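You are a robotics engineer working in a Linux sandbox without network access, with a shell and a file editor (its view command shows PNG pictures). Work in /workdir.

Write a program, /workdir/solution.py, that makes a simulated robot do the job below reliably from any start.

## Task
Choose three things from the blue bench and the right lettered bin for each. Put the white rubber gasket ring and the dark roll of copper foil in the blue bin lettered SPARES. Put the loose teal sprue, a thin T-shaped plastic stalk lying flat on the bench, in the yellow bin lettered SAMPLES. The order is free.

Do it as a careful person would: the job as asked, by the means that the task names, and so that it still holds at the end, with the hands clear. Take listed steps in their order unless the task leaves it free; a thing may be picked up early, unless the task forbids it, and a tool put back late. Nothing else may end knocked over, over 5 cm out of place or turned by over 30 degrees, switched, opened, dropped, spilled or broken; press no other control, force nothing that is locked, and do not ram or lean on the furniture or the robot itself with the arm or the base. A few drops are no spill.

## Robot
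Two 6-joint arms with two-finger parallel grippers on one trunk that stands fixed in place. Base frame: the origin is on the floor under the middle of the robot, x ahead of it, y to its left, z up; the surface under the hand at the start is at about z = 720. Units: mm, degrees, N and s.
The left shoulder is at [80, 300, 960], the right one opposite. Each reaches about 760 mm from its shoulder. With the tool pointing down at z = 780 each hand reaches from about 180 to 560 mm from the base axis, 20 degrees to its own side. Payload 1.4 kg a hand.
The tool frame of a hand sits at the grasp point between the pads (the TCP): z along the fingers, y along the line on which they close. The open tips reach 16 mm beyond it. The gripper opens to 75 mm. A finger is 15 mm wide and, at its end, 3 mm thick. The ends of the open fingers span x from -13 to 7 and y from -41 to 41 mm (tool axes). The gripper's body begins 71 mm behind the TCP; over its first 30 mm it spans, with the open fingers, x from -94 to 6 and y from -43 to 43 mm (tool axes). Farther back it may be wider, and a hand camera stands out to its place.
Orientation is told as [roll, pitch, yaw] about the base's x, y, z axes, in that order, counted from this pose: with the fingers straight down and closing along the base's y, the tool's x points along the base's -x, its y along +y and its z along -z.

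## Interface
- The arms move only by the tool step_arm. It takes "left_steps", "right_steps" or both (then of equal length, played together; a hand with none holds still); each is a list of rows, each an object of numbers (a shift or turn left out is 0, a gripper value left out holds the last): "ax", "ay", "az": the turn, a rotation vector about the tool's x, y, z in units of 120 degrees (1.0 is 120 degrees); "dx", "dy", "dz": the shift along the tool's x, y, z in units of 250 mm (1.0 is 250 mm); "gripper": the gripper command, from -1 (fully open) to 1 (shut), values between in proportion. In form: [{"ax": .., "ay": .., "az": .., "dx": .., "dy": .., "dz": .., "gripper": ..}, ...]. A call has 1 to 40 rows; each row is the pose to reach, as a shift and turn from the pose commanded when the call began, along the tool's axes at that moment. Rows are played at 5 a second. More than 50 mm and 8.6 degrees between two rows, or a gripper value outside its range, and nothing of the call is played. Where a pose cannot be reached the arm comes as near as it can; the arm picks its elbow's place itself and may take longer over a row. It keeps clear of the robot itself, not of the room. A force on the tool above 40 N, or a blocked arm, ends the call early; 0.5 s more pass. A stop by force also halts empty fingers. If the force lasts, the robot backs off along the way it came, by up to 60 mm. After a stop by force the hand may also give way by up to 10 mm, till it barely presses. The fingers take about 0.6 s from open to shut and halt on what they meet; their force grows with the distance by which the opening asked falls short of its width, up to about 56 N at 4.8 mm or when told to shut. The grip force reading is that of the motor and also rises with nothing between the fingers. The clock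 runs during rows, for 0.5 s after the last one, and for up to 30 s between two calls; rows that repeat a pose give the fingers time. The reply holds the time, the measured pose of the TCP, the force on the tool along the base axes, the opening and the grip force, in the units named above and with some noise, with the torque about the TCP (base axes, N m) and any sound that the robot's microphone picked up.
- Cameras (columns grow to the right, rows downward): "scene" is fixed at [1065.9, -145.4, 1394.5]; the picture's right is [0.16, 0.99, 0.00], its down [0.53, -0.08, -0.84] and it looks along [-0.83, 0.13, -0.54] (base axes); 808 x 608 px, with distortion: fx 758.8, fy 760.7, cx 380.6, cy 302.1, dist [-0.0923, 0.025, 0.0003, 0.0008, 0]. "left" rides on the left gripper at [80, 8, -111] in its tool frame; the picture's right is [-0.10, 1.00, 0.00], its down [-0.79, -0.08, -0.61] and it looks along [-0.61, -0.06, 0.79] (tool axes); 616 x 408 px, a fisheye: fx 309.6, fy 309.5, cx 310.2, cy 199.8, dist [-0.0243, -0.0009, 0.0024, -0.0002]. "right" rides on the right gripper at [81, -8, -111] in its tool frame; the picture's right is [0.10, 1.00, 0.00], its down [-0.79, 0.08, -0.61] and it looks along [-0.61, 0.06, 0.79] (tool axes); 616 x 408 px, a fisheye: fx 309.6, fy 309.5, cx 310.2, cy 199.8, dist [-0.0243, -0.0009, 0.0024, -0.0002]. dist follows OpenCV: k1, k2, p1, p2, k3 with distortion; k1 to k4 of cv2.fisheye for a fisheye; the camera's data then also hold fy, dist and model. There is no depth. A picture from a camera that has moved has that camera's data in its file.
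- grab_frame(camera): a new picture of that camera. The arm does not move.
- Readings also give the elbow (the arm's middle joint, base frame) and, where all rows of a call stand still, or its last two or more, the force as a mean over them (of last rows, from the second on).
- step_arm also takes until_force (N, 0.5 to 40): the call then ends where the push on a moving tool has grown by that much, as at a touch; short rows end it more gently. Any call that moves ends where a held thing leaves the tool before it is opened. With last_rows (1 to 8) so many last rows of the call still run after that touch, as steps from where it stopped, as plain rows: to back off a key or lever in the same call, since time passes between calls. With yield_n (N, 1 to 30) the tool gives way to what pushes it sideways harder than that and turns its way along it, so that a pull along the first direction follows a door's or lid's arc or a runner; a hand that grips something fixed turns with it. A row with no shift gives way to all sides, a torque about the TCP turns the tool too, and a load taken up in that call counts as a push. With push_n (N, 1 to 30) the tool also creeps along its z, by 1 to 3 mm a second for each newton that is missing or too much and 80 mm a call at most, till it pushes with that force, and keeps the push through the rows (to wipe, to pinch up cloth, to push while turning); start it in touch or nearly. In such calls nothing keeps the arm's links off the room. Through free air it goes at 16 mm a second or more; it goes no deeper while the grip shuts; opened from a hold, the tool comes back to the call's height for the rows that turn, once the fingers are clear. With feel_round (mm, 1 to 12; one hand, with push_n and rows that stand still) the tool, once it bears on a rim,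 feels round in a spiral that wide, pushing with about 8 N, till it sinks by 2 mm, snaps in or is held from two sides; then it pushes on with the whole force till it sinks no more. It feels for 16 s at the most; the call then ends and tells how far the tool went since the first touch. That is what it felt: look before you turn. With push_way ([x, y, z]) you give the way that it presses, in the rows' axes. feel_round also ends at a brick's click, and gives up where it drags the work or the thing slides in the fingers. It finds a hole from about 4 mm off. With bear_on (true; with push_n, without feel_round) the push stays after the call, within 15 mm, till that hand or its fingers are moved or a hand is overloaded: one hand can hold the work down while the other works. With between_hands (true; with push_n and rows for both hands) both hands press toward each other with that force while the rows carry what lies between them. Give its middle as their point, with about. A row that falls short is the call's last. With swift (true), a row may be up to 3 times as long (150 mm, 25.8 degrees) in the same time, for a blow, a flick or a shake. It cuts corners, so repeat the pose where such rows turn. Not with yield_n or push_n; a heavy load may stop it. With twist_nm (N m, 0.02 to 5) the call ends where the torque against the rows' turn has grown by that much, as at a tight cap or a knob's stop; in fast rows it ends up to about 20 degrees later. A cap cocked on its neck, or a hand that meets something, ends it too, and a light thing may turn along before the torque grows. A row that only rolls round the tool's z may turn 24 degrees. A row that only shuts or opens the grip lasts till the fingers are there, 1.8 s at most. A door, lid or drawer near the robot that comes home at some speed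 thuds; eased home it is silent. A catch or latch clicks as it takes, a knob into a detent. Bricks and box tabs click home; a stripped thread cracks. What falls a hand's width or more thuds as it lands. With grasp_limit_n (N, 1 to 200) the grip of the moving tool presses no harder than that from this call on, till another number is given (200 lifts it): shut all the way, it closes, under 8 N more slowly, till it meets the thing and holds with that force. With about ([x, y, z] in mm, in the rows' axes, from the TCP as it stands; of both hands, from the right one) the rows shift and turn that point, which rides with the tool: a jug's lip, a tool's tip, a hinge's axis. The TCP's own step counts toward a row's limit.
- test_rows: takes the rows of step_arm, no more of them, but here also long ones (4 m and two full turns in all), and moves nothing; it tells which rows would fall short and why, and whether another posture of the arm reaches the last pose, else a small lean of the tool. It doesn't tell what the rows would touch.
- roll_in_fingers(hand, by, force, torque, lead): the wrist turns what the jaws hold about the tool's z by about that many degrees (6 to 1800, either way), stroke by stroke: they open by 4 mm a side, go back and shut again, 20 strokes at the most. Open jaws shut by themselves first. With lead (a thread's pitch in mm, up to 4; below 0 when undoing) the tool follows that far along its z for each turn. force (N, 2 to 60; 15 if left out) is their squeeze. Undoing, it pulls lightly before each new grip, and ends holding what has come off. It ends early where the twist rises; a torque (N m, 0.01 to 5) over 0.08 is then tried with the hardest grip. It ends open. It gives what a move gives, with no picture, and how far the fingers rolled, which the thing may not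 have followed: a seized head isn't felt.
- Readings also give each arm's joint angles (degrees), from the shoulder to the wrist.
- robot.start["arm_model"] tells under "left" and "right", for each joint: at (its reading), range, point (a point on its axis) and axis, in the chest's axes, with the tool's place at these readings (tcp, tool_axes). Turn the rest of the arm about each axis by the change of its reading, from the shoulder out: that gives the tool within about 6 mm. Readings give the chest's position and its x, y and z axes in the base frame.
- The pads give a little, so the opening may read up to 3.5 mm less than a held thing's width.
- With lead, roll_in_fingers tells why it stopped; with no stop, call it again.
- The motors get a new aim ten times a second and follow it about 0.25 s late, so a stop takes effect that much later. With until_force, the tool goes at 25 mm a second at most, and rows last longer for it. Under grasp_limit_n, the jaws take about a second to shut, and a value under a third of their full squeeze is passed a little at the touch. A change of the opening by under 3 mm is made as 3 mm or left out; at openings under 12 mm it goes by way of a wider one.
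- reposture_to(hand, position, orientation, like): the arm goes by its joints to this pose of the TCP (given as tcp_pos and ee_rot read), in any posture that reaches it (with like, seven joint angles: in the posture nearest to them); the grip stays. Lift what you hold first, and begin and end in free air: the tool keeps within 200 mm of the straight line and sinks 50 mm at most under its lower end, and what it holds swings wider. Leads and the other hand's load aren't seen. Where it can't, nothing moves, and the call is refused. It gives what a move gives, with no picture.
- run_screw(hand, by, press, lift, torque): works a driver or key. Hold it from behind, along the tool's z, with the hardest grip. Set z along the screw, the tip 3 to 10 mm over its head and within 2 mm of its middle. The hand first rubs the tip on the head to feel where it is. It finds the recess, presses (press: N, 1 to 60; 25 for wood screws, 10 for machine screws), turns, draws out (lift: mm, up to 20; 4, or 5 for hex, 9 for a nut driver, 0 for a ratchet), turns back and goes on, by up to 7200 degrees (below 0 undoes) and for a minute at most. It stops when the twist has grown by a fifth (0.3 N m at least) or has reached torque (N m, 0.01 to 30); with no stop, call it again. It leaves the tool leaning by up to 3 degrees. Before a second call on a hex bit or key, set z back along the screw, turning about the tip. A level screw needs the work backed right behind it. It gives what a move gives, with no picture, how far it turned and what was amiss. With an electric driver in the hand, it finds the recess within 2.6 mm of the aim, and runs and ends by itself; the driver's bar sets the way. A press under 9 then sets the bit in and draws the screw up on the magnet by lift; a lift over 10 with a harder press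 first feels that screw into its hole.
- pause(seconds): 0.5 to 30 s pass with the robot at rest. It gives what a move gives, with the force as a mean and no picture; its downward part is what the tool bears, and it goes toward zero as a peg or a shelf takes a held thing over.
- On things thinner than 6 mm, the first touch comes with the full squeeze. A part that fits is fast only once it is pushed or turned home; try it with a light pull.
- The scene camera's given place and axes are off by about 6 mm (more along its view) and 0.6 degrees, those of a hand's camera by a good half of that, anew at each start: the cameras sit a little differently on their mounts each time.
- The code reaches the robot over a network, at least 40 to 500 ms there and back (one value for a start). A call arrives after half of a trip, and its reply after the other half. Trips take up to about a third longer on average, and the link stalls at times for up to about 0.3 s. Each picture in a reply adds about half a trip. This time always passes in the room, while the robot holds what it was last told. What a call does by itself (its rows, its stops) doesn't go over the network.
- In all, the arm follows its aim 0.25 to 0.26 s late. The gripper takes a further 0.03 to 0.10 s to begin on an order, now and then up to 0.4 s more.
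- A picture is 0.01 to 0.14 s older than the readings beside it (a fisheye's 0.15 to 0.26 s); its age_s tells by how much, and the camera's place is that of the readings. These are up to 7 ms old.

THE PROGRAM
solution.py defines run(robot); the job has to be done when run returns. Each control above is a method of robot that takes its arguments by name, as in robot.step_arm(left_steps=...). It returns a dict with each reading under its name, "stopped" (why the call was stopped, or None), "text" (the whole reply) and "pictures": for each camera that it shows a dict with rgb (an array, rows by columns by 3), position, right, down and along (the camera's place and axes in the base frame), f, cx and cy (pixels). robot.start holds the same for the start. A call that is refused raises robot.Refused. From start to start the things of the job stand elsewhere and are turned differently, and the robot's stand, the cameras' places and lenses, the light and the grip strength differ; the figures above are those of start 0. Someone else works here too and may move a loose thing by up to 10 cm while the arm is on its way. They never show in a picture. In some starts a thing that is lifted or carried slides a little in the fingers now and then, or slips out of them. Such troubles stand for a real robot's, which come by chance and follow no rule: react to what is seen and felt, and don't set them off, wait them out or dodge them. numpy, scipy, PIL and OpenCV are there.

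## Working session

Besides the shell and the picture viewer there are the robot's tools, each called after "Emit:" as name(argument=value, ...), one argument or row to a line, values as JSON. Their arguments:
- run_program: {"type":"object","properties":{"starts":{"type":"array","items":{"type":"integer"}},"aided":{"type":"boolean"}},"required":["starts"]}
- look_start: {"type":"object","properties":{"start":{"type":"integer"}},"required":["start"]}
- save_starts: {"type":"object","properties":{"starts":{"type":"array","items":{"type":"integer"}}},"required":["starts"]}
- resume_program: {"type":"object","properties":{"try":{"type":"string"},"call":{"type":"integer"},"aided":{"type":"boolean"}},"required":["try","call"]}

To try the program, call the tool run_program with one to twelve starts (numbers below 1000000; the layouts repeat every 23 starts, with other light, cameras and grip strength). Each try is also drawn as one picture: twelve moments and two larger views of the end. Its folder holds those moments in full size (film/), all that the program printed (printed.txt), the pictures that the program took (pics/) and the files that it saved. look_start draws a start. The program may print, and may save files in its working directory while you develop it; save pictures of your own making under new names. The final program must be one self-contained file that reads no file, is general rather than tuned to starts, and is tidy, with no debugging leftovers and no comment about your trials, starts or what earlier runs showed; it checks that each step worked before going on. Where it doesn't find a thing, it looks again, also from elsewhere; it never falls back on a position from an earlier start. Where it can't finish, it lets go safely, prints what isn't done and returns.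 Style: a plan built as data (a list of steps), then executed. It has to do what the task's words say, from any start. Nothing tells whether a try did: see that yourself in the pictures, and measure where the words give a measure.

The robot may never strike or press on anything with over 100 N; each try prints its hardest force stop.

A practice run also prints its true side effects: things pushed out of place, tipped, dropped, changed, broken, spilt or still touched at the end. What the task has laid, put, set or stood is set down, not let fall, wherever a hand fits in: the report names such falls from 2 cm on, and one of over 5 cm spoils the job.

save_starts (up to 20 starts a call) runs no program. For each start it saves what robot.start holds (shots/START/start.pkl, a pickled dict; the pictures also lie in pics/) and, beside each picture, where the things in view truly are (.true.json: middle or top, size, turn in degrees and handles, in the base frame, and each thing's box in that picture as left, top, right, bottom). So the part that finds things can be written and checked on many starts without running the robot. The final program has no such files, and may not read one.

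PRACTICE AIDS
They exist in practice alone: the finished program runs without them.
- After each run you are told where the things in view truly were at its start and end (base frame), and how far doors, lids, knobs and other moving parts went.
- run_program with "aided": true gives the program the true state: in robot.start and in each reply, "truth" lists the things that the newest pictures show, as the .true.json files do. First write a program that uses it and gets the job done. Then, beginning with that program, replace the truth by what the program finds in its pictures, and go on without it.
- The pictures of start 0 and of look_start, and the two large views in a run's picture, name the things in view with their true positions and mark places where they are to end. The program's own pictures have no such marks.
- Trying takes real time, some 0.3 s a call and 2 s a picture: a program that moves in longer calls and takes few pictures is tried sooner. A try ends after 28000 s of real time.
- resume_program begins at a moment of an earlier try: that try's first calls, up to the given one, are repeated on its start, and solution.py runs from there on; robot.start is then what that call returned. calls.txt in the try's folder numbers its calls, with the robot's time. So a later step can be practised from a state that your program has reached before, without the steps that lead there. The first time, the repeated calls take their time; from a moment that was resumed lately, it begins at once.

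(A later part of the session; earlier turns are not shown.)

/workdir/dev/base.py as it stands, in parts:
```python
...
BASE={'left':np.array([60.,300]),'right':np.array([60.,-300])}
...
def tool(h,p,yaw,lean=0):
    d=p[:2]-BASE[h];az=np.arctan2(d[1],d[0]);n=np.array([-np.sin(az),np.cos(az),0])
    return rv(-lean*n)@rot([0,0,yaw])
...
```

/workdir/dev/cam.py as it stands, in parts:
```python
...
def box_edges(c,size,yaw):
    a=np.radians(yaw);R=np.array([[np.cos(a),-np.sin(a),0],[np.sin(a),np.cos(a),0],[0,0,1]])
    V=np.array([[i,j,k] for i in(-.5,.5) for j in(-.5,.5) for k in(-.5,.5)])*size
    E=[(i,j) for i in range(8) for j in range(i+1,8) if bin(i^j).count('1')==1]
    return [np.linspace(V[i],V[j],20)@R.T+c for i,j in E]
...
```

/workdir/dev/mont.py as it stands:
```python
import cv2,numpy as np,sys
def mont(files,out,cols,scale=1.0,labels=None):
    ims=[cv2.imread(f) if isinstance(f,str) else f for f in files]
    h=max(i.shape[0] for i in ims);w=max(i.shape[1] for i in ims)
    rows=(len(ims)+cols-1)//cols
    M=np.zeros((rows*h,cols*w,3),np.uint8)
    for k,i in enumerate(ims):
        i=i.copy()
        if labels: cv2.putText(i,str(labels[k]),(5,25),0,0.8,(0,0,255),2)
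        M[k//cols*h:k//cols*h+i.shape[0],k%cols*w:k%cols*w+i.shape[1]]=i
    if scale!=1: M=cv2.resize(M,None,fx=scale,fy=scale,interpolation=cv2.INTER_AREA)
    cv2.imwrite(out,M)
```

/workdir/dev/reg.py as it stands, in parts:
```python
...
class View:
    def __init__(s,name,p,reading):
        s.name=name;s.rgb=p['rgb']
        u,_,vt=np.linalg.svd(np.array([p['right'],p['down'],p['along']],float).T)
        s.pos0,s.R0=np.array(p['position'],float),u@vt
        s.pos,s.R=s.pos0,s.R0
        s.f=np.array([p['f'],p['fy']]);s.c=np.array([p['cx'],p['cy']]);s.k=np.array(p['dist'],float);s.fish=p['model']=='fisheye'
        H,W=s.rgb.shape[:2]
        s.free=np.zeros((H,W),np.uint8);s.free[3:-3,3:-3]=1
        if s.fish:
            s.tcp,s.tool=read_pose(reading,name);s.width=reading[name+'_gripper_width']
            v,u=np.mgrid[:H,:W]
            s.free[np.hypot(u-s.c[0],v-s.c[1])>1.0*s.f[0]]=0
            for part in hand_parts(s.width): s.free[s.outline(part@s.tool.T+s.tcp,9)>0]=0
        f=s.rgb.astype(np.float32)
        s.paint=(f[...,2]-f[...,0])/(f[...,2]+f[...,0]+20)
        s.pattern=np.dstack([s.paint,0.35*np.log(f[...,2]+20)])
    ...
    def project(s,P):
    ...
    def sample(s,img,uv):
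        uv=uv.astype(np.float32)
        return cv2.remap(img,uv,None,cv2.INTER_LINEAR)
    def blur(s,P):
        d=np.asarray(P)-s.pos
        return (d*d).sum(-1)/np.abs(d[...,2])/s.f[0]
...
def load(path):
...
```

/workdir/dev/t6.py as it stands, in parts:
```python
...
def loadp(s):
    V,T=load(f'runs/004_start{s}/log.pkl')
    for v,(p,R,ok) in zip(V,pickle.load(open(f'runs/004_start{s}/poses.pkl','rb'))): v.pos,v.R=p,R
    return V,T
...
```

```bash
cd /workdir; cat > dev/t11.py <<'E'
import sys,time,pickle; sys.path.insert(0,'dev')
from t6 import *
from mont import *
sc=6
Y,Z=np.meshgrid(np.arange(-35,35,1/sc),np.arange(25,-60,-1/sc))
P=np.dstack([np.full_like(Y,7),Y,Z]);acc=[];ims=[]
def grid(im,x0,y0,sg=1):
    for k in range(-100,100,10):
        cv2.line(im,(int((k-x0)*sc),0),(int((k-x0)*sc),10 if k else 30),(0,0,255)); cv2.line(im,(0,int((k-y0)*sc*sg)),(10 if k else 30,int((k-y0)*sc*sg)),(0,0,255))
    return im
for s in range(100,112):
    V,T=loadp(s)
    if s in(101,):
        for k,n,z in[(7,'gasket ring',724),(10,'plastic sprue',724),(9,'roll of copper foil',804)]:
            c=T[n]['centre'];U,W=np.meshgrid(np.arange(-75,75,1/sc) if 'sprue' in n else np.arange(-45,45,1/sc),np.arange(-42,42,1/sc))
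            ims.append(grid(V[k].sample(V[k].rgb[...,::-1].copy(),V[k].project(np.dstack([U+c[0],W+c[1],U*0+z]))),U.min(),-42))
    for h in BASE:
        g=0;vs=[v for v in V[:6] if v.name==h]
        for v in vs:
            v.pos,v.R=v.pos0,v.R0
            im=np.log(v.sample(v.rgb,v.project(P@v.tool.T+v.tcp)).astype(np.float32)+15)
            im=cv2.GaussianBlur(im,(0,0),2)
            g=g+np.minimum(np.sqrt((cv2.Sobel(im,-1,1,0)**2+cv2.Sobel(im,-1,0,1)**2).sum(-1)),0.3)/len(vs)
        acc.append(g)
ref=acc[0];sh=[]
for g in acc:
    S=cv2.matchTemplate(g,ref[40:-140,40:-40],cv2.TM_CCOEFF_NORMED);i,j=np.unravel_index(S.argmax(),S.shape);sh.append((j-40,i-40))
sh=np.array(sh,float);sh-=sh.mean(0);print((sh/sc).round(1).tolist(),(sh/sc).std(0))
m=np.mean([cv2.warpAffine(g,np.float32([[1,0,-a],[0,1,-b]]),g.shape[::-1]) for g,(a,b) in zip(acc,sh)],0)
for z in (14,12,8,4,0,-5,-10,-15,-20,-25,-30,-35,-40):
    r=m[int((25-z)*sc)];print(z,round(np.argmax(r[:35*sc-3])/sc-35,1),round((np.argmax(r[35*sc+3:])+3)/sc,1),end=' | ')
print('tip',25-np.argmax(m[:20*sc,35*sc])/sc)
ims.append(grid(cv2.cvtColor((m/m.max()*255).astype(np.uint8),cv2.COLOR_GRAY2BGR),-35,25,-1))
V,T=loadp(106);v=V[6];im=v.rgb[...,::-1].copy()
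from cam import box_edges
for l in box_edges(np.array([25,0,855]),np.array([220,800,70]),0): cv2.polylines(im,[v.project(l).astype(np.int32)],False,(0,0,255))
V,T=loadp(100);v=V[6];im2=v.rgb[...,::-1].copy()
for l in box_edges(np.array([25,0,855]),np.array([220,800,70]),0): cv2.polylines(im2,[v.project(l).astype(np.int32)],False,(0,0,255))
cv2.imwrite('view/a.png',np.vstack([np.hstack([i[:500] for i in (ims[0],ims[1],ims[2])])[:,:1980],np.hstack([ims[3][:420],im[:420,:780],im2[:420,28:]])]))
E
python3 dev/t11.py
```

```text
[[1.0, -3.5], [-3.4, 5.3], [2.6, -4.9], [2.3, -1.7], [0.5, -3.5], [-2.5, -1.4], [-1.0, -1.4], [-2.4, -3.9], [-2.2, 1.0], [0.8, 2.8], [2.1, 3.6], [2.6, 1.8], [1.1, -0.7], [4.1, 4.3], [-2.0, 4.6], [-4.4, -8.5], [0.6, 0.3], [-2.0, 2.3], [3.1, 5.5], [-0.9, -3.9], [1.6, -1.7], [0.1, -2.0], [-1.2, 2.0], [-0.7, 3.5]] [2.19899976 3.59354703]
14 -2.2 0.5 | 12 -2.7 1.5 | 8 -3.5 2.2 | 4 -4.2 2.8 | 0 -4.8 3.5 | -5 -5.7 4.3 | -10 -6.3 5.2 | -15 -8.0 6.3 | -20 -10.2 8.7 | -25 -1.2 10.5 | -30 -1.3 12.7 | -35 -1.7 0.5 | -40 -1.8 0.5 | tip 13.5
```

View /workdir/view/a.png

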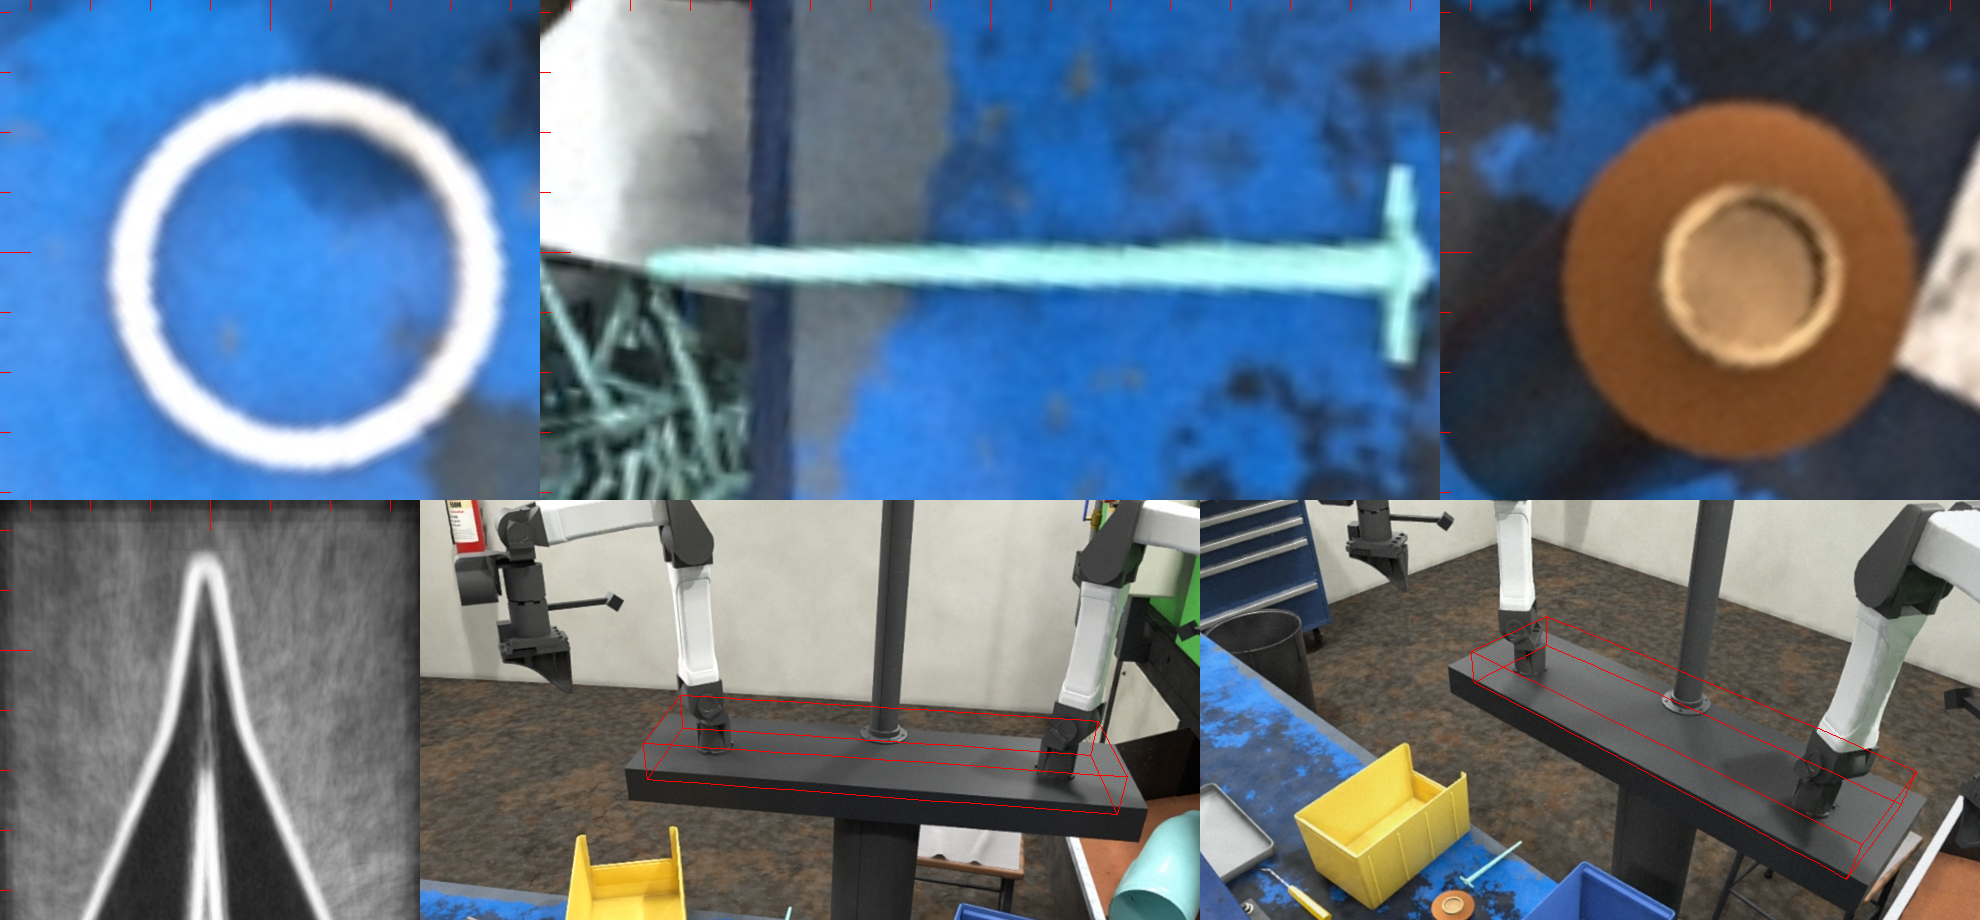

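```bash
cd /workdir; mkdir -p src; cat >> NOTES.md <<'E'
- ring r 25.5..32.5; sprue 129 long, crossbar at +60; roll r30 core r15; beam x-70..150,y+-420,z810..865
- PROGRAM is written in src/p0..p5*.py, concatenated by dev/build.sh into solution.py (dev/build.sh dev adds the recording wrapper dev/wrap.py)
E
cat > src/p0_head.py <<'E'
"""Put the gasket ring and the foil roll in the SPARES bin and the sprue in the SAMPLES bin.

The arms are not quite where they read. So every hand picture is matched to the paint
pattern of the bench, which tells where that hand truly is and calibrates its arm. The
things are found by fitting their outlines to the matched pictures, and grips and places
are chosen for reach and for room around the hand. Units: mm, and radians unless stated.
"""
import itertools
from collections import namedtuple

import cv2
import numpy as np
from scipy.spatial.transform import Rotation

cv2.ipp.setUseIPP(False)  # the plain routines are far quicker on small patches

RING, ROLL, SPRUE = "gasket ring", "roll of copper foil", "sprue"
SPARES, SAMPLES = "SPARES bin", "SAMPLES bin"

Step = namedtuple("Step", "action thing bin", defaults=(None, None))
PLAN = [
    Step("survey"),
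    Step("stow", RING, SPARES),
    Step("stow", ROLL, SPARES),
    Step("stow", SPRUE, SAMPLES),
    Step("withdraw"),
    Step("confirm", RING, SPARES),
    Step("confirm", ROLL, SPARES),
    Step("confirm", SPRUE, SAMPLES),
]

BENCH = 720.0
BIN_FLOOR = BENCH + 4
RIM = BENCH + 125
HANDS = ("left", "right")
FULL_GAP = 75.0


class Trouble(Exception):
    """A step did not work out."""


E
cat > src/p1_geom.py <<'E'
# ---------------------------------------------------------------- geometry

X, Y, Z = np.eye(3)


def frame(position=(0, 0, 0), turn=(0, 0, 0)):
    """4 x 4 poses from positions and rotation vectors, one or many."""
    position, turn = np.broadcast_arrays(np.asarray(position, float), np.asarray(turn, float))
    pose = np.zeros(position.shape[:-1] + (4, 4))
    matrices = Rotation.from_rotvec(turn.reshape(-1, 3).copy()).as_matrix()
    pose[..., :3, :3] = matrices.reshape(position.shape + (3,))
    pose[..., :3, 3], pose[..., 3, 3] = position, 1
    return pose


def turn_of(matrix):
    return Rotation.from_matrix(matrix[..., :3, :3]).as_rotvec()


def nudged(pose, shift=(0, 0, 0), turn=(0, 0, 0)):
    """The pose shifted along, and turned on the spot about, the base's axes."""
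    result = frame(turn=turn) @ pose
    result[..., :3, 3] = pose[..., :3, 3] + shift
    return result


def difference(pose, origin):
    """The shift and turn that nudge origin to pose, as six numbers."""
    return np.r_[pose[:3, 3] - origin[:3, 3], turn_of(pose[:3, :3] @ origin[:3, :3].T)]


def transform(pose, points):
    return points @ np.swapaxes(pose[..., :3, :3], -1, -2) + pose[..., None, :3, 3]


def unit(vectors):
    return vectors / np.linalg.norm(vectors, axis=-1, keepdims=True)


def ramp(value, zero, one):
    return np.clip((value - zero) / (one - zero), 0, 1)


def corners(low, high):
    return np.array(list(itertools.product(*zip(low, high))), float)


def circle(radius, z, count=32):
    angles = np.linspace(0, 2 * np.pi, count, endpoint=False)
    return np.c_[radius * np.cos(angles), radius * np.sin(angles), np.full(count, z)]


def box_distance(u, v, half_u, half_v):
    """Signed distance to a rectangle."""
    du, dv = np.abs(u) - half_u, np.abs(v) - half_v
    return np.hypot(np.maximum(du, 0), np.maximum(dv, 0)) + np.minimum(np.maximum(du, dv), 0)


# ---------------------------------------------------------------- the robot's build

ARM_BASE = {"left": np.array([60.0, 300, 960]), "right": np.array([60.0, -300, 960])}
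LINKS = [((0, 0, 0), Z), ((20, 0, 0), Y), ((0, 0, 264), Y), ((245, 0, 60), Y),
         ((0, 0, -74), X), ((0, 0, 0), Z)]
DOWN = frame(turn=np.pi * Y)
TOOL = frame((-44, 0, -166.3)) @ DOWN
UPPER_ARM, FOREARM, FOREARM_BEND = 264.0, np.hypot(245, 60), np.arctan2(60, 245)


def arm_frames(hand, joints):
    """The frames of the six joints, then that of the tool."""
    frames = [frame(ARM_BASE[hand])]
    for (offset, axis), angle in zip(LINKS, joints):
        frames.append(frames[-1] @ frame(offset, angle * axis))
    return frames[1:] + [frames[-1] @ TOOL]


def arm_joints(hand, pose):
    """The joint angles for tool poses, and whether the arm gets there with some to spare."""
    x, y, z, position = (pose[..., :3, k] for k in range(4))
    wrist = position + 166.3 * -z - 44 * x - ARM_BASE[hand]
    radius, swing = np.hypot(wrist[..., 0], wrist[..., 1]), np.arctan2(wrist[..., 1], wrist[..., 0])
    out = np.stack([np.cos(swing), np.sin(swing), 0 * swing], -1)
    pitch = np.arctan2(-(z * out).sum(-1), -z[..., 2])
    ahead, above = radius - 20 + 74 * np.sin(pitch), wrist[..., 2] + 74 * np.cos(pitch)
    span = np.clip(np.hypot(ahead, above), 50, UPPER_ARM + FOREARM - 0.01)
    at_shoulder = np.arccos((UPPER_ARM**2 + span**2 - FOREARM**2) / (2 * UPPER_ARM * span))
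    at_elbow = np.arccos((UPPER_ARM**2 + FOREARM**2 - span**2) / (2 * UPPER_ARM * FOREARM))
    shoulder = np.pi / 2 - np.arctan2(above, ahead) - at_shoulder
    elbow = np.pi / 2 + FOREARM_BEND - at_elbow
    bend = pitch - shoulder - elbow
    forward = np.cos(pitch)[..., None] * out - np.sin(pitch)[..., None] * Z
    sway = np.arcsin((z * np.cross(Z, out)).sum(-1))
    roll = np.arctan2(-(y * forward).sum(-1), -(x * forward).sum(-1))
    fits = ((span < 506) & (radius > 190) & (np.abs(swing) < np.radians(135))
            & (np.abs(bend + np.pi / 2) < np.radians(82)) & (np.abs(roll) < np.radians(108)))
    return np.stack([swing, shoulder, elbow, bend, sway, roll], -1), fits


def hand_parts(gap):
    """The gripper as convex parts in the tool frame, each given by its eight corners."""
    parts = [corners((-94, -43, -101), (6, 43, -62))]
    for side in (-1, 1):
        pad = side * gap / 2
        levels = [corners((back, pad, z), (7, pad + side * thick, z))[::2]
                  for back, thick, z in ((-10, 3, 16), (-24, 8, -15), (-52, 24, -50))]
        parts += [np.r_[levels[0], levels[1]], np.r_[levels[1], levels[2]],
                  corners((-94, pad, -66), (7, pad + side * 24, -48))]
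    return parts


def hand_points(gap):
    """Points along the edges of the gripper, its camera and the camera's stalk."""
    parts = hand_parts(gap) + [corners((74, -22, -134), (102, 22, -106))]
    edges = [(part[i], part[j]) for part in parts for i, j in itertools.combinations(range(8), 2)
             if i ^ j in (1, 2, 4)] + [((0, 0, -100), (80, 0, -112))]
    points = np.concatenate([np.linspace(a, b, 2 + int(np.linalg.norm(np.subtract(a, b)) / 13))
                             for a, b in edges])
    return points[np.unique(np.round(points / 3), axis=0, return_index=True)[1]]


def read_pose(reading, hand):
    turn = Rotation.from_euler("xyz", reading[f"{hand}_ee_rot"], degrees=True).as_rotvec()
    return frame(reading[f"{hand}_tcp_pos"], turn) @ DOWN


E
cat > src/p2_view.py <<'E'
# ---------------------------------------------------------------- pictures

class Grid:
    """A level raster over the space that the arms can work in."""

    def __init__(self, step, low=(-150, -850), high=(800, 900)):
        self.step, self.low = step, np.array(low, float)
        self.x, self.y = np.meshgrid(*(np.arange(a, b, step, dtype=np.float32) for a, b in zip(low, high)))

    def at(self, z):
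        return np.dstack([self.x, self.y, np.zeros_like(self.x) + np.float32(z)])

    def point(self, column, row):
        return self.low + self.step * np.array([column, row])


PATTERN_GRID = Grid(1.5)
PATCH = 13  # half the width of a matched patch, in cells


def colour_maps(rgb):
    """How much each pixel looks like each material, and its brightness on a log scale."""
    red, green, blue = cv2.split(cv2.GaussianBlur(rgb.astype(np.float32), (0, 0), 0.7))
    pale = np.minimum(np.minimum(red, green), blue)
    depth = (blue - red) / (blue + 10)
    hue = (green - red) / np.maximum(blue - red, 5) - 0.2 * depth
    painted = (depth > 0.6) & (blue > 90) & (blue < 250) & (hue > 0.255) & (hue < 0.42)
    bench_hue = float(np.median(hue[painted])) if painted.sum() > 500 else 0.315
    warmth = green / (red + 5)
    copper = ramp((red - blue) / (red + 15), 0.15, 0.35) * ramp(warmth, 0.92, 0.82) * ramp(red, 40, 75)
    return {
        "paint": (blue - red) / (blue + red + 20),
        "blue": ramp(bench_hue - hue, 0.02, 0.06) * ramp(depth, 0.22, 0.36) * ramp(blue, 22, 42),
        "yellow": (ramp((green - blue) / (green + 15), 0.1, 0.3) * ramp(warmth, 0.6, 0.7)
                   * ramp(warmth, 1.2, 1.08) * ramp(green, 40, 65)),
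        "copper": np.maximum(copper, ramp(red, 235, 250) * ramp(red - blue, -6, 0) * ramp(blue, 110, 140)),
        "teal": (ramp((green - red) / (green + 20), 0.02, 0.09) * ramp(blue / (green + 1), 1.4, 1.2)
                 * ramp(blue / (green + 1), 0.5, 0.65) * ramp(green, 55, 100)),
        "white": ramp(pale, 60, 110) * ramp(pale / (np.maximum(red, blue) + 1), 0.45, 0.62),
        "log pale": np.log(pale + 20),
        "log red": np.log(red + 20),
        "log blue": np.log(blue + 20),
    }


class View:
    """A picture, the pose of its camera as read, and the best estimate of the true pose."""

    def __init__(self, camera, picture, reading):
        self.camera, self.rgb = camera, picture["rgb"]
        self.focal = float(picture["f"]), float(picture["fy"])
        self.centre = float(picture["cx"]), float(picture["cy"])
        self.lens = [float(k) for k in picture["dist"]]
        self.fisheye = picture["model"] == "fisheye"
        axes = np.array([picture["right"], picture["down"], picture["along"]], float).T
        self.pose = self.read = frame(picture["position"], turn_of(axes))
        self.tool = read_pose(reading, camera) if camera in HANDS else None
        self.maps = colour_maps(self.rgb)
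        self.free = np.zeros(self.rgb.shape[:2], np.uint8)
        self.free[3:-3, 3:-3] = 1
        if self.fisheye:
            rows, columns = np.indices(self.free.shape)
            self.free[np.hypot(columns - self.centre[0], rows - self.centre[1]) > self.focal[0]] = 0
        for hand in HANDS:
            self.cover_arm(hand, reading)
        self.flat = self.usable = self.spots = None
        self.matched = False

    def cover_arm(self, hand, reading):
        """Take an arm out of the free part of the picture."""
        tool = read_pose(reading, hand)
        for part in hand_parts(reading[f"{hand}_gripper_width"]):
            self.free[self.outline(transform(tool, part), 8)] = 0
        joints = [pose[:3, 3] for pose in arm_frames(hand, arm_joints(hand, tool)[0])[1:5]]
        if hand != self.camera:
            joints.append(transform(tool, np.array([[-44.0, 0, -110]]))[0])
        for a, b in zip(joints, joints[1:3] if hand == self.camera else joints[1:]):
            for middle in np.linspace(a, b, 6):
                if (middle - self.pose[:3, 3]) @ self.pose[:3, 2] > 60:
                    self.free[self.outline(middle + corners((-36,) * 3, (36,) * 3))] = 0

    def project(self, points):
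        points = np.asarray(points, np.float32)
        local = (points - self.pose[:3, 3].astype(np.float32)) @ self.pose[:3, :3].astype(np.float32)
        x, y, z, k = local[..., 0], local[..., 1], local[..., 2], self.lens
        if self.fisheye:
            radius = np.hypot(x, y) + 1e-6
            angle = np.arctan2(radius, z)
            square = np.minimum(angle * angle, 2)
            scale = angle * (1 + square * (k[0] + square * (k[1] + square * (k[2] + square * k[3])))) / radius
            x, y = x * scale, y * scale
        else:
            x, y = x / np.maximum(z, 1), y / np.maximum(z, 1)
            square = np.minimum(x * x + y * y, 1.5)
            scale = 1 + square * (k[0] + square * (k[1] + square * k[4]))
            x, y = (x * scale + 2 * k[2] * x * y + k[3] * (square + 2 * x * x),
                    y * scale + 2 * k[3] * x * y + k[2] * (square + 2 * y * y))
        return np.stack([x * self.focal[0] + self.centre[0], y * self.focal[1] + self.centre[1]], -1)

    @staticmethod
    def sample(image, pixels):
        values = cv2.remap(image, pixels.reshape(-1, *pixels.shape[-2:]), None, cv2.INTER_LINEAR)
        return values.reshape(pixels.shape[:-1] + image.shape[2:])

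    def outline(self, points, grow=0):
        """The pixels that the convex hull of the points covers."""
        share = np.linspace(0, 1, 7)[:, None, None, None]
        pixels = self.project((points[:, None] * share + points * (1 - share)).reshape(-1, 3))
        hull = cv2.convexHull(np.clip(pixels, -3000, 3000).astype(np.int32))
        mask = cv2.fillConvexPoly(np.zeros(self.free.shape, np.uint8), hull, 1)
        return cv2.polylines(mask, [hull], True, 1, 2 * grow + 1) > 0

    def pixel_size(self, points):
        """How much of a level surface one pixel covers at these points."""
        rays = points - self.pose[:3, 3]
        return (rays * rays).sum(-1) / np.maximum(-rays[..., 2], 1) / self.focal[0]

    def flatten(self, things):
        """Redraw the bare bench as seen from straight above, and choose patches worth matching."""
        bare = self.free.copy()
        for thing in things:
            bare[self.outline(transform(thing.frame(), thing.hull), 3)] = 0
        points = PATTERN_GRID.at(BENCH)
        pixels = self.project(points)
        paint, shade = self.sample(self.maps["paint"], pixels), self.sample(self.maps["log blue"], pixels)
        self.flat = np.dstack([paint, 0.35 * (shade - cv2.blur(shade, (35, 35)))])
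        window = (2 * PATCH + 1,) * 2
        sharp = (self.sample(bare, pixels) > 0) & (self.pixel_size(points) < 4.5)
        self.usable = cv2.erode(sharp.astype(np.uint8), np.ones(window, np.uint8), borderValue=0) > 0
        detail = cv2.cornerMinEigenVal(cv2.GaussianBlur(paint, (0, 0), 1.5), 2 * PATCH - 5)
        detail *= self.usable & (cv2.blur(np.float32(paint > 0.3), window) > 0.08)
        cell = 14
        rows, columns = np.array(detail.shape) // cell
        cells = detail[:rows * cell, :columns * cell].reshape(rows, cell, columns, cell).swapaxes(1, 2)
        self.spots = [np.array([i, j]) * cell + divmod(cells[i, j].argmax(), cell)
                      for i, j in np.argwhere(cells.max((2, 3)) > 1e-5)]


# ---------------------------------------------------------------- where the cameras truly are

Link = namedtuple("Link", "first second first_rays second_rays spread")


def match(first, second, distance):
    """The rays, in each camera's axes, along which two views show the same bench spots."""
    pairs, reach = [], int(distance / PATTERN_GRID.step)
    for row, column in first.spots:
        top, left = max(row - reach, PATCH), max(column - reach, PATCH)
        area = second.flat[top - PATCH:row + reach + PATCH + 1, left - PATCH:column + reach + PATCH + 1]
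        usable = second.usable[top:top + area.shape[0] - 2 * PATCH, left:left + area.shape[1] - 2 * PATCH]
        if usable.mean() < 0.15:
            continue
        patch = first.flat[row - PATCH:row + PATCH + 1, column - PATCH:column + PATCH + 1]
        scores = cv2.matchTemplate(area, patch, cv2.TM_CCOEFF_NORMED)
        i, j = np.unravel_index(np.argmax(scores * usable), scores.shape)
        peak = scores[max(i - 1, 0):i + 2, max(j - 1, 0):j + 2]
        if peak.shape != (3, 3) or not usable[i, j] or peak[1, 1] < max(0.72, peak.max()):
            continue
        twist = (peak[0, 2] + peak[2, 0] - peak[0, 0] - peak[2, 2]) / 4
        bend = [[2 * peak[1, 1] - peak[1, 0] - peak[1, 2], twist],
                [twist, 2 * peak[1, 1] - peak[0, 1] - peak[2, 1]]]
        if np.linalg.eigvalsh(bend)[0] > 0.004:
            dx, dy = np.linalg.solve(bend, [(peak[1, 2] - peak[1, 0]) / 2, (peak[2, 1] - peak[0, 1]) / 2])
            pairs.append(np.r_[PATTERN_GRID.point(column, row), BENCH,
                               PATTERN_GRID.point(left + j + dx, top + i + dy), BENCH])
    here, there = np.hsplit(np.reshape(pairs, (-1, 6)), 2)
    return Link(first, second, transform(np.linalg.inv(first.pose), here),
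                transform(np.linalg.inv(second.pose), there),
                0.4 + 0.3 * np.hypot(first.pixel_size(here), second.pixel_size(there)))


def on_bench(pose, rays):
    rays = rays @ pose[:3, :3].T
    return pose[:3, 3] + rays * (BENCH - pose[2, 3]) / np.minimum(rays[:, 2:], -1e-3)


def error_covariance(sights):
    """How the pose errors of cameras go together. A sight is (camera, tool pose, camera pose), as read.

    A hand camera's error comes from its mount and from its arm's joints. A joint's error
    is mostly constant; smaller parts of it change with the posture.
    """
    steady, slow, quick = np.radians([[0.6, 0.6, 1.0, 2.2, 1.7, 2.2], [0.1, 0.15, 0.25, 0.3, 0.2, 0.15],
                                      [0.1, 0.1, 0.1, 0.3, 0.2, 0.2]]) ** 2
    levers = []
    for camera, tool, pose in sights:
        if camera not in HANDS:
            levers.append((None, None, np.diag([3, 3, 4, 0.006, 0.006, 0.006])))
            continue
        joints = arm_joints(camera, tool)[0]
        columns = []
        for joint, (_, axis) in zip(arm_frames(camera, joints), LINKS):
            axis = joint[:3, :3] @ axis
            columns.append(np.r_[np.cross(axis, pose[:3, 3] - joint[:3, 3]), axis])
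        mount = np.kron(np.eye(2), pose[:3, :3]) * [1.5, 1.5, 3, 0.004, 0.004, 0.004]
        levers.append((joints, np.transpose(columns), mount))
    covariance = np.diag(np.tile([0.4, 0.4, 0.4, 0.001, 0.001, 0.001], len(sights)) ** 2)
    for (i, first), (j, second) in itertools.product(enumerate(levers), repeat=2):
        if sights[i][0] == sights[j][0]:
            block = covariance[6 * i:6 * i + 6, 6 * j:6 * j + 6]
            block += first[2] @ second[2].T
            if sights[i][0] in HANDS:
                apart = np.linalg.norm(first[0] - second[0])
                share = steady + slow * np.exp(-(apart / 0.8) ** 2) + quick * np.exp(-apart / 0.3)
                block += first[1] * share @ second[1].T
    return covariance


def expected_errors(sights, known):
    """Mean and covariance of the pose errors of sights, given views whose true pose is known."""
    known = [view for view in known if view.camera in {sight[0] for sight in sights}]
    covariance = error_covariance(sights + [(view.camera, view.tool, view.read) for view in known])
    count = 6 * len(sights)
    gain = np.linalg.solve(covariance[count:, count:], covariance[count:, :count]).T
    errors = np.ravel([difference(view.pose, view.read) for view in known])
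    return gain @ errors, covariance[:count, :count] - gain @ covariance[count:, :count]


def adjust(views, links, known):
    """Move the views until linked rays meet on the bench. Returns how many of the pairs agree."""
    mean, covariance = expected_errors([(view.camera, view.tool, view.read) for view in views], known)
    whiten = np.linalg.inv(np.linalg.cholesky(covariance))
    steps = np.tile([1e-2, 1e-2, 1e-2, 1e-5, 1e-5, 1e-5], len(views))

    def poses(errors):
        return {view: nudged(view.read, error[:3], error[3:]) for view, error in zip(views, errors.reshape(-1, 6))}

    def misses(errors):
        moved = poses(errors)
        return np.concatenate([(on_bench(moved.get(link.first, link.first.pose), link.first_rays)
                                - on_bench(moved.get(link.second, link.second.pose), link.second_rays))[:, :2]
                               / link.spread[:, None] for link in links])

    errors = np.concatenate([difference(view.pose, view.read) for view in views])
    for tolerance in (6, 3, 2, 1.3, 1, 1):
        miss = misses(errors)
        weight = 0.5 / (1 + (miss * miss).sum(1, keepdims=True) / tolerance**2)
        slopes = [((misses(errors + step) - miss) * weight).ravel() / step.max() for step in np.diag(steps)]
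        errors = errors - np.linalg.lstsq(np.r_[np.transpose(slopes), whiten],
                                          np.r_[(miss * weight).ravel(), whiten @ (errors - mean)], rcond=None)[0]
    for view, pose in poses(errors).items():
        view.pose = pose
    return int((np.linalg.norm(misses(errors), axis=1) < 1.5).sum())


def aim_roughly(view, links):
    """Turn a view the way that most of its matches vote for."""
    rays = unit(np.concatenate([link.first_rays for link in links]))
    wanted = np.concatenate([on_bench(link.second.pose, link.second_rays) for link in links]) - view.pose[:3, 3]
    tolerance, wanted = 0.008 + 5 / np.linalg.norm(wanted, axis=1), unit(wanted)
    most, start = 5, view.pose[:3, :3]
    for pair in np.random.default_rng(0).integers(len(rays), size=(400, 2)) if len(rays) > most else ():
        left, _, right = np.linalg.svd(wanted[pair].T @ rays[pair] + 0.0005 * start)
        votes = (np.linalg.norm(rays @ (left @ right).T - wanted, axis=1) < tolerance).sum()
        if votes > most and np.trace(left @ right @ start.T) > 1 + 2 * np.cos(0.2):
            most, view.pose = votes, frame(view.pose[:3, 3], turn_of(left @ right))


def register(view, references, known, things):
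    """Find a hand view's true pose from the bench pattern; failing that, take the expected one."""
    mean, covariance = expected_errors([(view.camera, view.tool, view.read)], known)
    view.pose = expected = nudged(view.read, mean[:3], mean[3:])
    view.flatten(things)
    references = sorted(references, key=lambda other: -sum(other.usable[tuple(s)] for s in view.spots))[:5]
    if np.trace(covariance[3:, 3:]) > np.radians(1.5) ** 2:
        links = [match(view, other, 50) for other in references]
        aim_roughly(view, links)
        adjust([view], links, known)
        view.flatten(things)
    links = [match(view, other, 11) for other in references]
    agreeing = adjust([view], links, known)
    view.matched = agreeing >= max(10, 0.35 * sum(len(link.spread) for link in links))
    if not view.matched:
        view.pose = expected


def mount_shift(views):
    """Where a camera truly sits on its hand, against the readings, from views of the shut fingers."""
    height = np.r_[14.5, 14.5, np.linspace(12, -40, 14)]
    width = np.r_[0.4, 0.8, np.interp(-height[2:], [-12, 12, 40], [2.1, 6.1, 18.7])]
    outward = np.array([[0, 0, 1.0]] * 2 + [[0, 1.0, 0.3]] * 14)
    edge = np.c_[np.full(16, 7), width, height]
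    edge, outward = np.r_[edge, edge * [1, -1, 1]], np.r_[outward, outward * [1, -1, 1]]
    axes = views[0].tool[:3, :3].T @ views[0].read[:3, :3]
    shifts = np.array(list(itertools.product(np.arange(-7, 7.1, 0.35), repeat=2))) @ axes[:, :2].T
    contrast = 0
    for view in views:
        shade = np.dstack([view.maps["log red"], view.maps["log blue"]])
        mount = np.linalg.inv(view.read) @ view.tool
        inner, outer = (view.sample(shade, view.project(transform(view.pose @ mount, edge + side - shifts[:, None])))
                        for side in (-0.7 * outward, 0.7 * outward))
        contrast = contrast + np.tanh(np.linalg.norm(inner - outer, axis=-1) / 0.4).mean(1) / len(views)
    return shifts[np.argmax(contrast - 0.001 * (shifts * shifts).sum(1))]


E
cat > src/p3_things.py <<'E'
# ---------------------------------------------------------------- the things

Grip = namedtuple("Grip", "pose cost")  # the tool's pose in the thing's frame


class Thing:
    """Something on the bench. Its frame has its origin under its middle, at spot = (x, y, yaw)."""

    symmetry = None     # the turn after which it looks the same; None if round
    colour = edge = None  # the maps that show its surface and the step at its outline
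    step = 0.3          # a clear step in the edge map
    levels = ()         # heights at which it fills its outline
    hull = None         # points whose convex hull holds it
    plain = 0.5         # the score from which it counts as seen

    def __init__(self, name):
        self.name, self.spot, self.floor = name, None, BENCH

    @property
    def height(self):
        return self.hull[:, 2].max()

    def frame(self, spots=None):
        spots = self.spot if spots is None else spots
        return frame(spots * [1, 1, 0] + self.floor * Z, spots[..., 2:] * Z)

    def local(self, points):
        """The x and y of points in this thing's frame."""
        x, y = points[..., 0] - float(self.spot[0]), points[..., 1] - float(self.spot[1])
        cos, sin = float(np.cos(self.spot[2])), float(np.sin(self.spot[2]))
        return x * cos + y * sin, y * cos - x * sin

    def outline(self, u, v):
        """Signed distance to its outline as seen from above."""
        raise NotImplementedError

    def probes(self, eye, blur):
        """Points on it, and twice as many just off it, for a camera at eye in its frame."""
        raise NotImplementedError

    def side_distance(self, points):
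        return self.outline(*self.local(points))

    def distance(self, points):
        aside, above = self.side_distance(points), points[..., 2] - float(self.floor + self.height)
        return np.hypot(np.maximum(aside, 0), np.maximum(above, 0)) + np.minimum(np.maximum(aside, above), 0)

    def hides(self, points, eye):
        """Whether it stands between the points and the eye."""
        rise = np.clip((self.floor + self.height - points[..., 2:]) / (eye[2] - points[..., 2:]), 0, 1)
        inside = np.array([self.outline(*self.local(points + (eye - points) * (rise * share))) < 0
                           for share in np.linspace(0, 1, 7)])
        return inside.any(0) & ~inside.all(0)


class Bin(Thing):
    symmetry, step, levels = np.pi, 0.6, (10, 65, 115)
    hull = np.r_[corners((-111, -70, 0), (111, 70, 0))[::2], corners((-117, -74.5, 125), (117, 74.5, 125))[::2]]

    def __init__(self, name, colour):
        super().__init__(name)
        self.colour = self.edge = colour

    def outline(self, u, v):
        return box_distance(u, v, 117.5, 75)

    def side_distance(self, points):
        u, v = self.local(points)
        return np.maximum(self.outline(u, v), -box_distance(u, v, 104, 68))

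    def holds(self, points):
        return self.outline(*self.local(points)) < -3

    def probes(self, eye, blur):
        points, outwards = [], []
        for i, j in itertools.combinations(range(8), 2):
            across = unit(np.cross(self.hull[i] - eye, self.hull[j] - eye))
            sides = (self.hull - eye) @ across
            if i ^ j in (1, 2, 4) and (sides.max() < 0.01 or sides.min() > -0.01):
                count = int(np.linalg.norm(self.hull[i] - self.hull[j]) / 14)
                points += list(np.linspace(self.hull[i], self.hull[j], count + 2)[1:-1])
                outwards += [-np.sign(sides.sum()) * across] * count
        points, outwards = np.array(points), np.array(outwards) * (1.5 + blur)
        return points - outwards, points + outwards, points + outwards


def flat_grips(contacts):
    """Grips with the fingertips on the floor, at contacts given as (x, y, heading of the hand, cost)."""
    grips = []
    for (x, y, heading, cost), lean, tilt in itertools.product(contacts, (-10, 0, 10, 20, 30), (-12, 0, 12)):
        pose = frame((x, y, 0), heading * Z) @ frame(turn=np.radians(tilt) * X) @ frame(turn=np.radians(-lean) * Y)
        pose = pose @ DOWN @ frame((2, 0, -13))
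        pose[2, 3] -= transform(pose, corners((-8, -4, 16), (4, 4, 16)))[:, 2].min()
        grips.append(Grip(pose, cost + abs(lean) * 0.3 + abs(tilt) * 0.6))
    return grips


class Ring(Thing):
    colour, edge, levels, hull = "white", "log pale", (4,), np.r_[circle(33, 0, 16), circle(33, 7, 16)]
    gap, held_gaps = 26.0, (1.0, 12.0)
    grips = flat_grips([(0, 29, 0, 0), (0, -29, 0, 0)])

    def outline(self, u, v):
        return np.abs(np.hypot(u, v) - 29) - 3.5

    def side_distance(self, points):
        return np.hypot(*self.local(points)) - 33

    def probes(self, eye, blur):
        return circle(29, 4), circle(24.5 - blur, 4), circle(33.5 + blur, 4)


class Sprue(Thing):
    symmetry, colour, edge, step, levels = 2 * np.pi, "teal", "log pale", 0.25, (3.5,)
    hull = np.array([(x, y, z) for z in (0, 7) for x, y in
                     [(-65, 0), (-40, 0), (-15, 0), (10, 0), (35, 0), (62, -17), (65, 0), (62, 17)]], float)
    gap, held_gaps = 26.0, (1.0, 12.0)
    grips = flat_grips([(x, 0, heading, cost) for x, cost in ((14, 0), (32, 3), (-4, 4)) for heading in (0, np.pi)])

    def outline(self, u, v):
        return np.minimum(box_distance(u, v, 64.5, 3.5), box_distance(u - 60, v, 2.5, 16.5))

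    def probes(self, eye, blur):
        along = np.linspace(-60, 52, 20)
        points = np.r_[np.c_[along, np.zeros(20)], [(60, y) for y in (-14, -11.5, -9, 9, 11.5, 14)]]
        aside = np.r_[np.outer(4.2 + along / 70 + blur, (0, 1)), [(3 + blur, 0)] * 6]
        return tuple(np.c_[points + side * aside, np.full(26, 3.5)] for side in (0, -1, 1))


class Roll(Thing):
    colour, edge, levels, hull = "copper", "copper", (83,), np.r_[circle(30, 0, 16), circle(30, 84, 16)]
    step, gap, held_gaps = 0.6, FULL_GAP, (50.0, 66.0)
    grips = [Grip(frame((0, 0, height), np.radians(-lean) * Y) @ DOWN @ frame((3, 0, 0)), lean * 0.15 + cost)
             for lean in (0, 8, 16, 24, 30, 36) for height, cost in ((62, 0), (70, 3))]

    def outline(self, u, v):
        return np.hypot(u, v) - 30

    def probes(self, eye, blur):
        return circle(28.5 - blur, 83), circle(31.5 + blur, 83), circle(31.5 + blur, 83)


Sighting = namedtuple("Sighting", "score seen spot floor")


def visible(view, points, blockers):
    clear = view.sample(view.free, view.project(points)) > 0
    for blocker in blockers:
        clear &= ~blocker.hides(points, view.pose[:3, 3])
    return clear


def rate(thing, views, spots, blockers, blur=0.0):
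    """How well the thing's outline shows at each of some nearby spots, and how much of it is in view."""
    frames, middle = thing.frame(spots), thing.frame(spots.mean(0))
    total, seen, best_share = np.zeros(len(spots)), 0.0, 0.0
    for view in views:
        size = np.linalg.norm(middle[:3, 3] - view.pose[:3, 3]) / view.focal[0]
        probes = np.array(thing.probes(np.linalg.solve(middle, view.pose[:, 3])[:3], blur + size))
        clear = visible(view, transform(middle, probes), blockers).all(0)
        if clear.any():
            pixels = view.project(transform(frames[:, None], probes[:, clear]))
            shade = view.sample(view.maps[thing.edge], pixels)
            contrast = np.maximum(shade[:, 0] - shade[:, 1:].max(1), 0)
            values = np.tanh(contrast / thing.step) * view.sample(view.maps[thing.colour], pixels[:, 0])
            weight = 1 / (0.6 + size)
            total += weight * values.sum(1) / len(clear)
            seen += weight * clear.mean()
            best_share = max(best_share, clear.mean())
    return total / max(seen, 1e-6), best_share


def refine(thing, views, spot, blockers):
    """The best fit of the thing near a spot."""
    steps = range(-2, 3)
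    offsets = np.array(list(itertools.product(steps, steps, steps if thing.symmetry else [0]))) * [1, 1, 1 / 70]
    for size in (3, 1.6, 0.8, 0.5):
        spots = spot + size * offsets
        scores = rate(thing, views, spots, blockers, blur=max(size - 1, 0))[0]
        spot = np.average(spots, axis=0, weights=np.exp((scores - scores.max()) / 0.012))
    scores, seen = rate(thing, views, spot[None], blockers)
    return Sighting(scores[0], seen, spot, thing.floor)


def likely_spots(thing, views, grid, blockers, allowed):
    """Spots on the grid at which the thing's colour fills its outline and stops there."""
    found = seen = 0
    for view in views:
        points = np.array([grid.at(thing.floor + level) for level in thing.levels])
        clear = np.float32(visible(view, points, blockers))
        colour = view.sample(view.maps[thing.colour], view.project(points))
        found = found + np.where(clear > 0, colour, 1).min(0) * clear.mean(0)
        seen = seen + clear.mean(0)
    evidence = found / (seen + 0.2)
    reach = int((np.linalg.norm(thing.hull[:, :2], axis=1).max() + 20) / grid.step)
    x, y = np.meshgrid(*[np.arange(-reach, reach + 1) * grid.step] * 2)
    yaws = np.arange(0, thing.symmetry, np.radians(6)) if thing.symmetry else [0.0]
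    best, best_yaw = np.zeros_like(evidence), np.zeros_like(evidence)
    for yaw in yaws:
        distance = thing.outline(x * np.cos(yaw) + y * np.sin(yaw), y * np.cos(yaw) - x * np.sin(yaw))
        inside, around = distance < 0, (distance > 3) & (distance < 14)
        scores = cv2.filter2D(evidence, -1, np.float32(inside / inside.sum() - around / around.sum()))
        best_yaw[scores > best], best = yaw, np.maximum(best, scores)
    best *= allowed
    peaks = np.argwhere((best > 0.1) & (best == cv2.dilate(best, np.ones((9, 9), np.uint8))))
    peaks = sorted(peaks, key=lambda peak: -best[tuple(peak)])[:6]
    spots = [np.r_[grid.point(column, row), best_yaw[row, column]] for row, column in peaks]
    return spots + [spot + np.pi * Z for spot in spots[:2] if thing.symmetry == 2 * np.pi]


def search(thing, views, blockers, bins):
    """The best sighting of a thing on the bench or in one of the bins, or None."""
    grid, floor_before, sightings = Grid(3.0), thing.floor, []
    points = grid.at(BENCH)
    in_reach = np.min([np.linalg.norm(points[..., :2] - base[:2], axis=-1) for base in ARM_BASE.values()], 0) < 700
    for spot in likely_spots(thing, views, grid, blockers, in_reach):
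        thing.floor = BIN_FLOOR if any(container.holds(spot) for container in bins) else BENCH
        sightings.append(refine(thing, views, spot, blockers))
    thing.floor = floor_before
    return max(sightings, key=lambda s: s.score * min(1, s.seen + 0.35), default=None), sightings


E
cat > dev/t12.py <<'E'
import sys,time,pickle,glob
for f in sorted(glob.glob('src/p[0-3]*.py')): exec(compile(open(f).read(),f,'exec'))
cv2.setNumThreads(0);np.set_printoptions(precision=1,suppress=True,linewidth=200)
for s in map(int,sys.argv[1:]):
    L=pickle.load(open(f'runs/004_start{s}/log.pkl','rb'));T={};V=[];t0=time.time()
    for w,r,rd in L:
        for t in r.get('truth',[]): T[t['name']]=t
        if w=='grab':
            for n,p in r['pictures'].items(): V.append(View(n,p,rd))
    for h in HANDS:
        sh=mount_shift([v for v in V[:6] if v.camera==h]);print(s,h,sh,end=' ')
        for v in V:
            if v.camera==h: v.pose=v.read=nudged(v.read,v.tool[:3,:3]@sh)
    V[2].flatten([]);keys=[V[2]]
    for k in (3,4,0,1,5):
        register(V[k],keys,keys,[])
        if V[k].matched: keys.append(V[k])
        else: print('unmatched',k)
    n=adjust(keys,[match(a,b,9) for a,b in itertools.combinations(keys[::-1],2)],[])
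    print(n,round(time.time()-t0,1))
    things=[Bin('sample bin','yellow'),Bin('spares bin','blue'),Roll(ROLL),Ring(RING),Sprue('plastic sprue')];found=[]
    def err(t,sp):
        tr=T[t.name];e=sp-np.r_[tr['centre'][:2],np.radians(tr.get('yaw',0)+90)];e[2]=np.degrees((e[2]+t.symmetry/2)%t.symmetry-t.symmetry/2) if t.symmetry else 0;return e
    for t in things:
        t0=time.time();b,al=search(t,keys,found[:3],[])
        t.spot=b.spot;found.append(t)
        oth=[a.score*min(1,a.seen+.35) for a in al if np.linalg.norm(a.spot[:2]-b.spot[:2])>20]
        print(f'  {t.name[:8]} {err(t,b.spot)} {b.score:.2f}/{b.seen:.1f} 2nd {max(oth+[0]):.2f} {time.time()-t0:.1f}s',end='')
    print()
    for v in keys: v.flatten(things)
    known=list(keys)
    for v,k in zip(V[7:],(3,1,2,4,0)):
        m,_=expected_errors([(v.camera,v.tool,v.read)],known)
        register(v,keys,known,things);t=things[k]
        if v.matched: known.append(v)
        b=refine(t,[v],t.spot,[o for o in things[:3] if o is not t])
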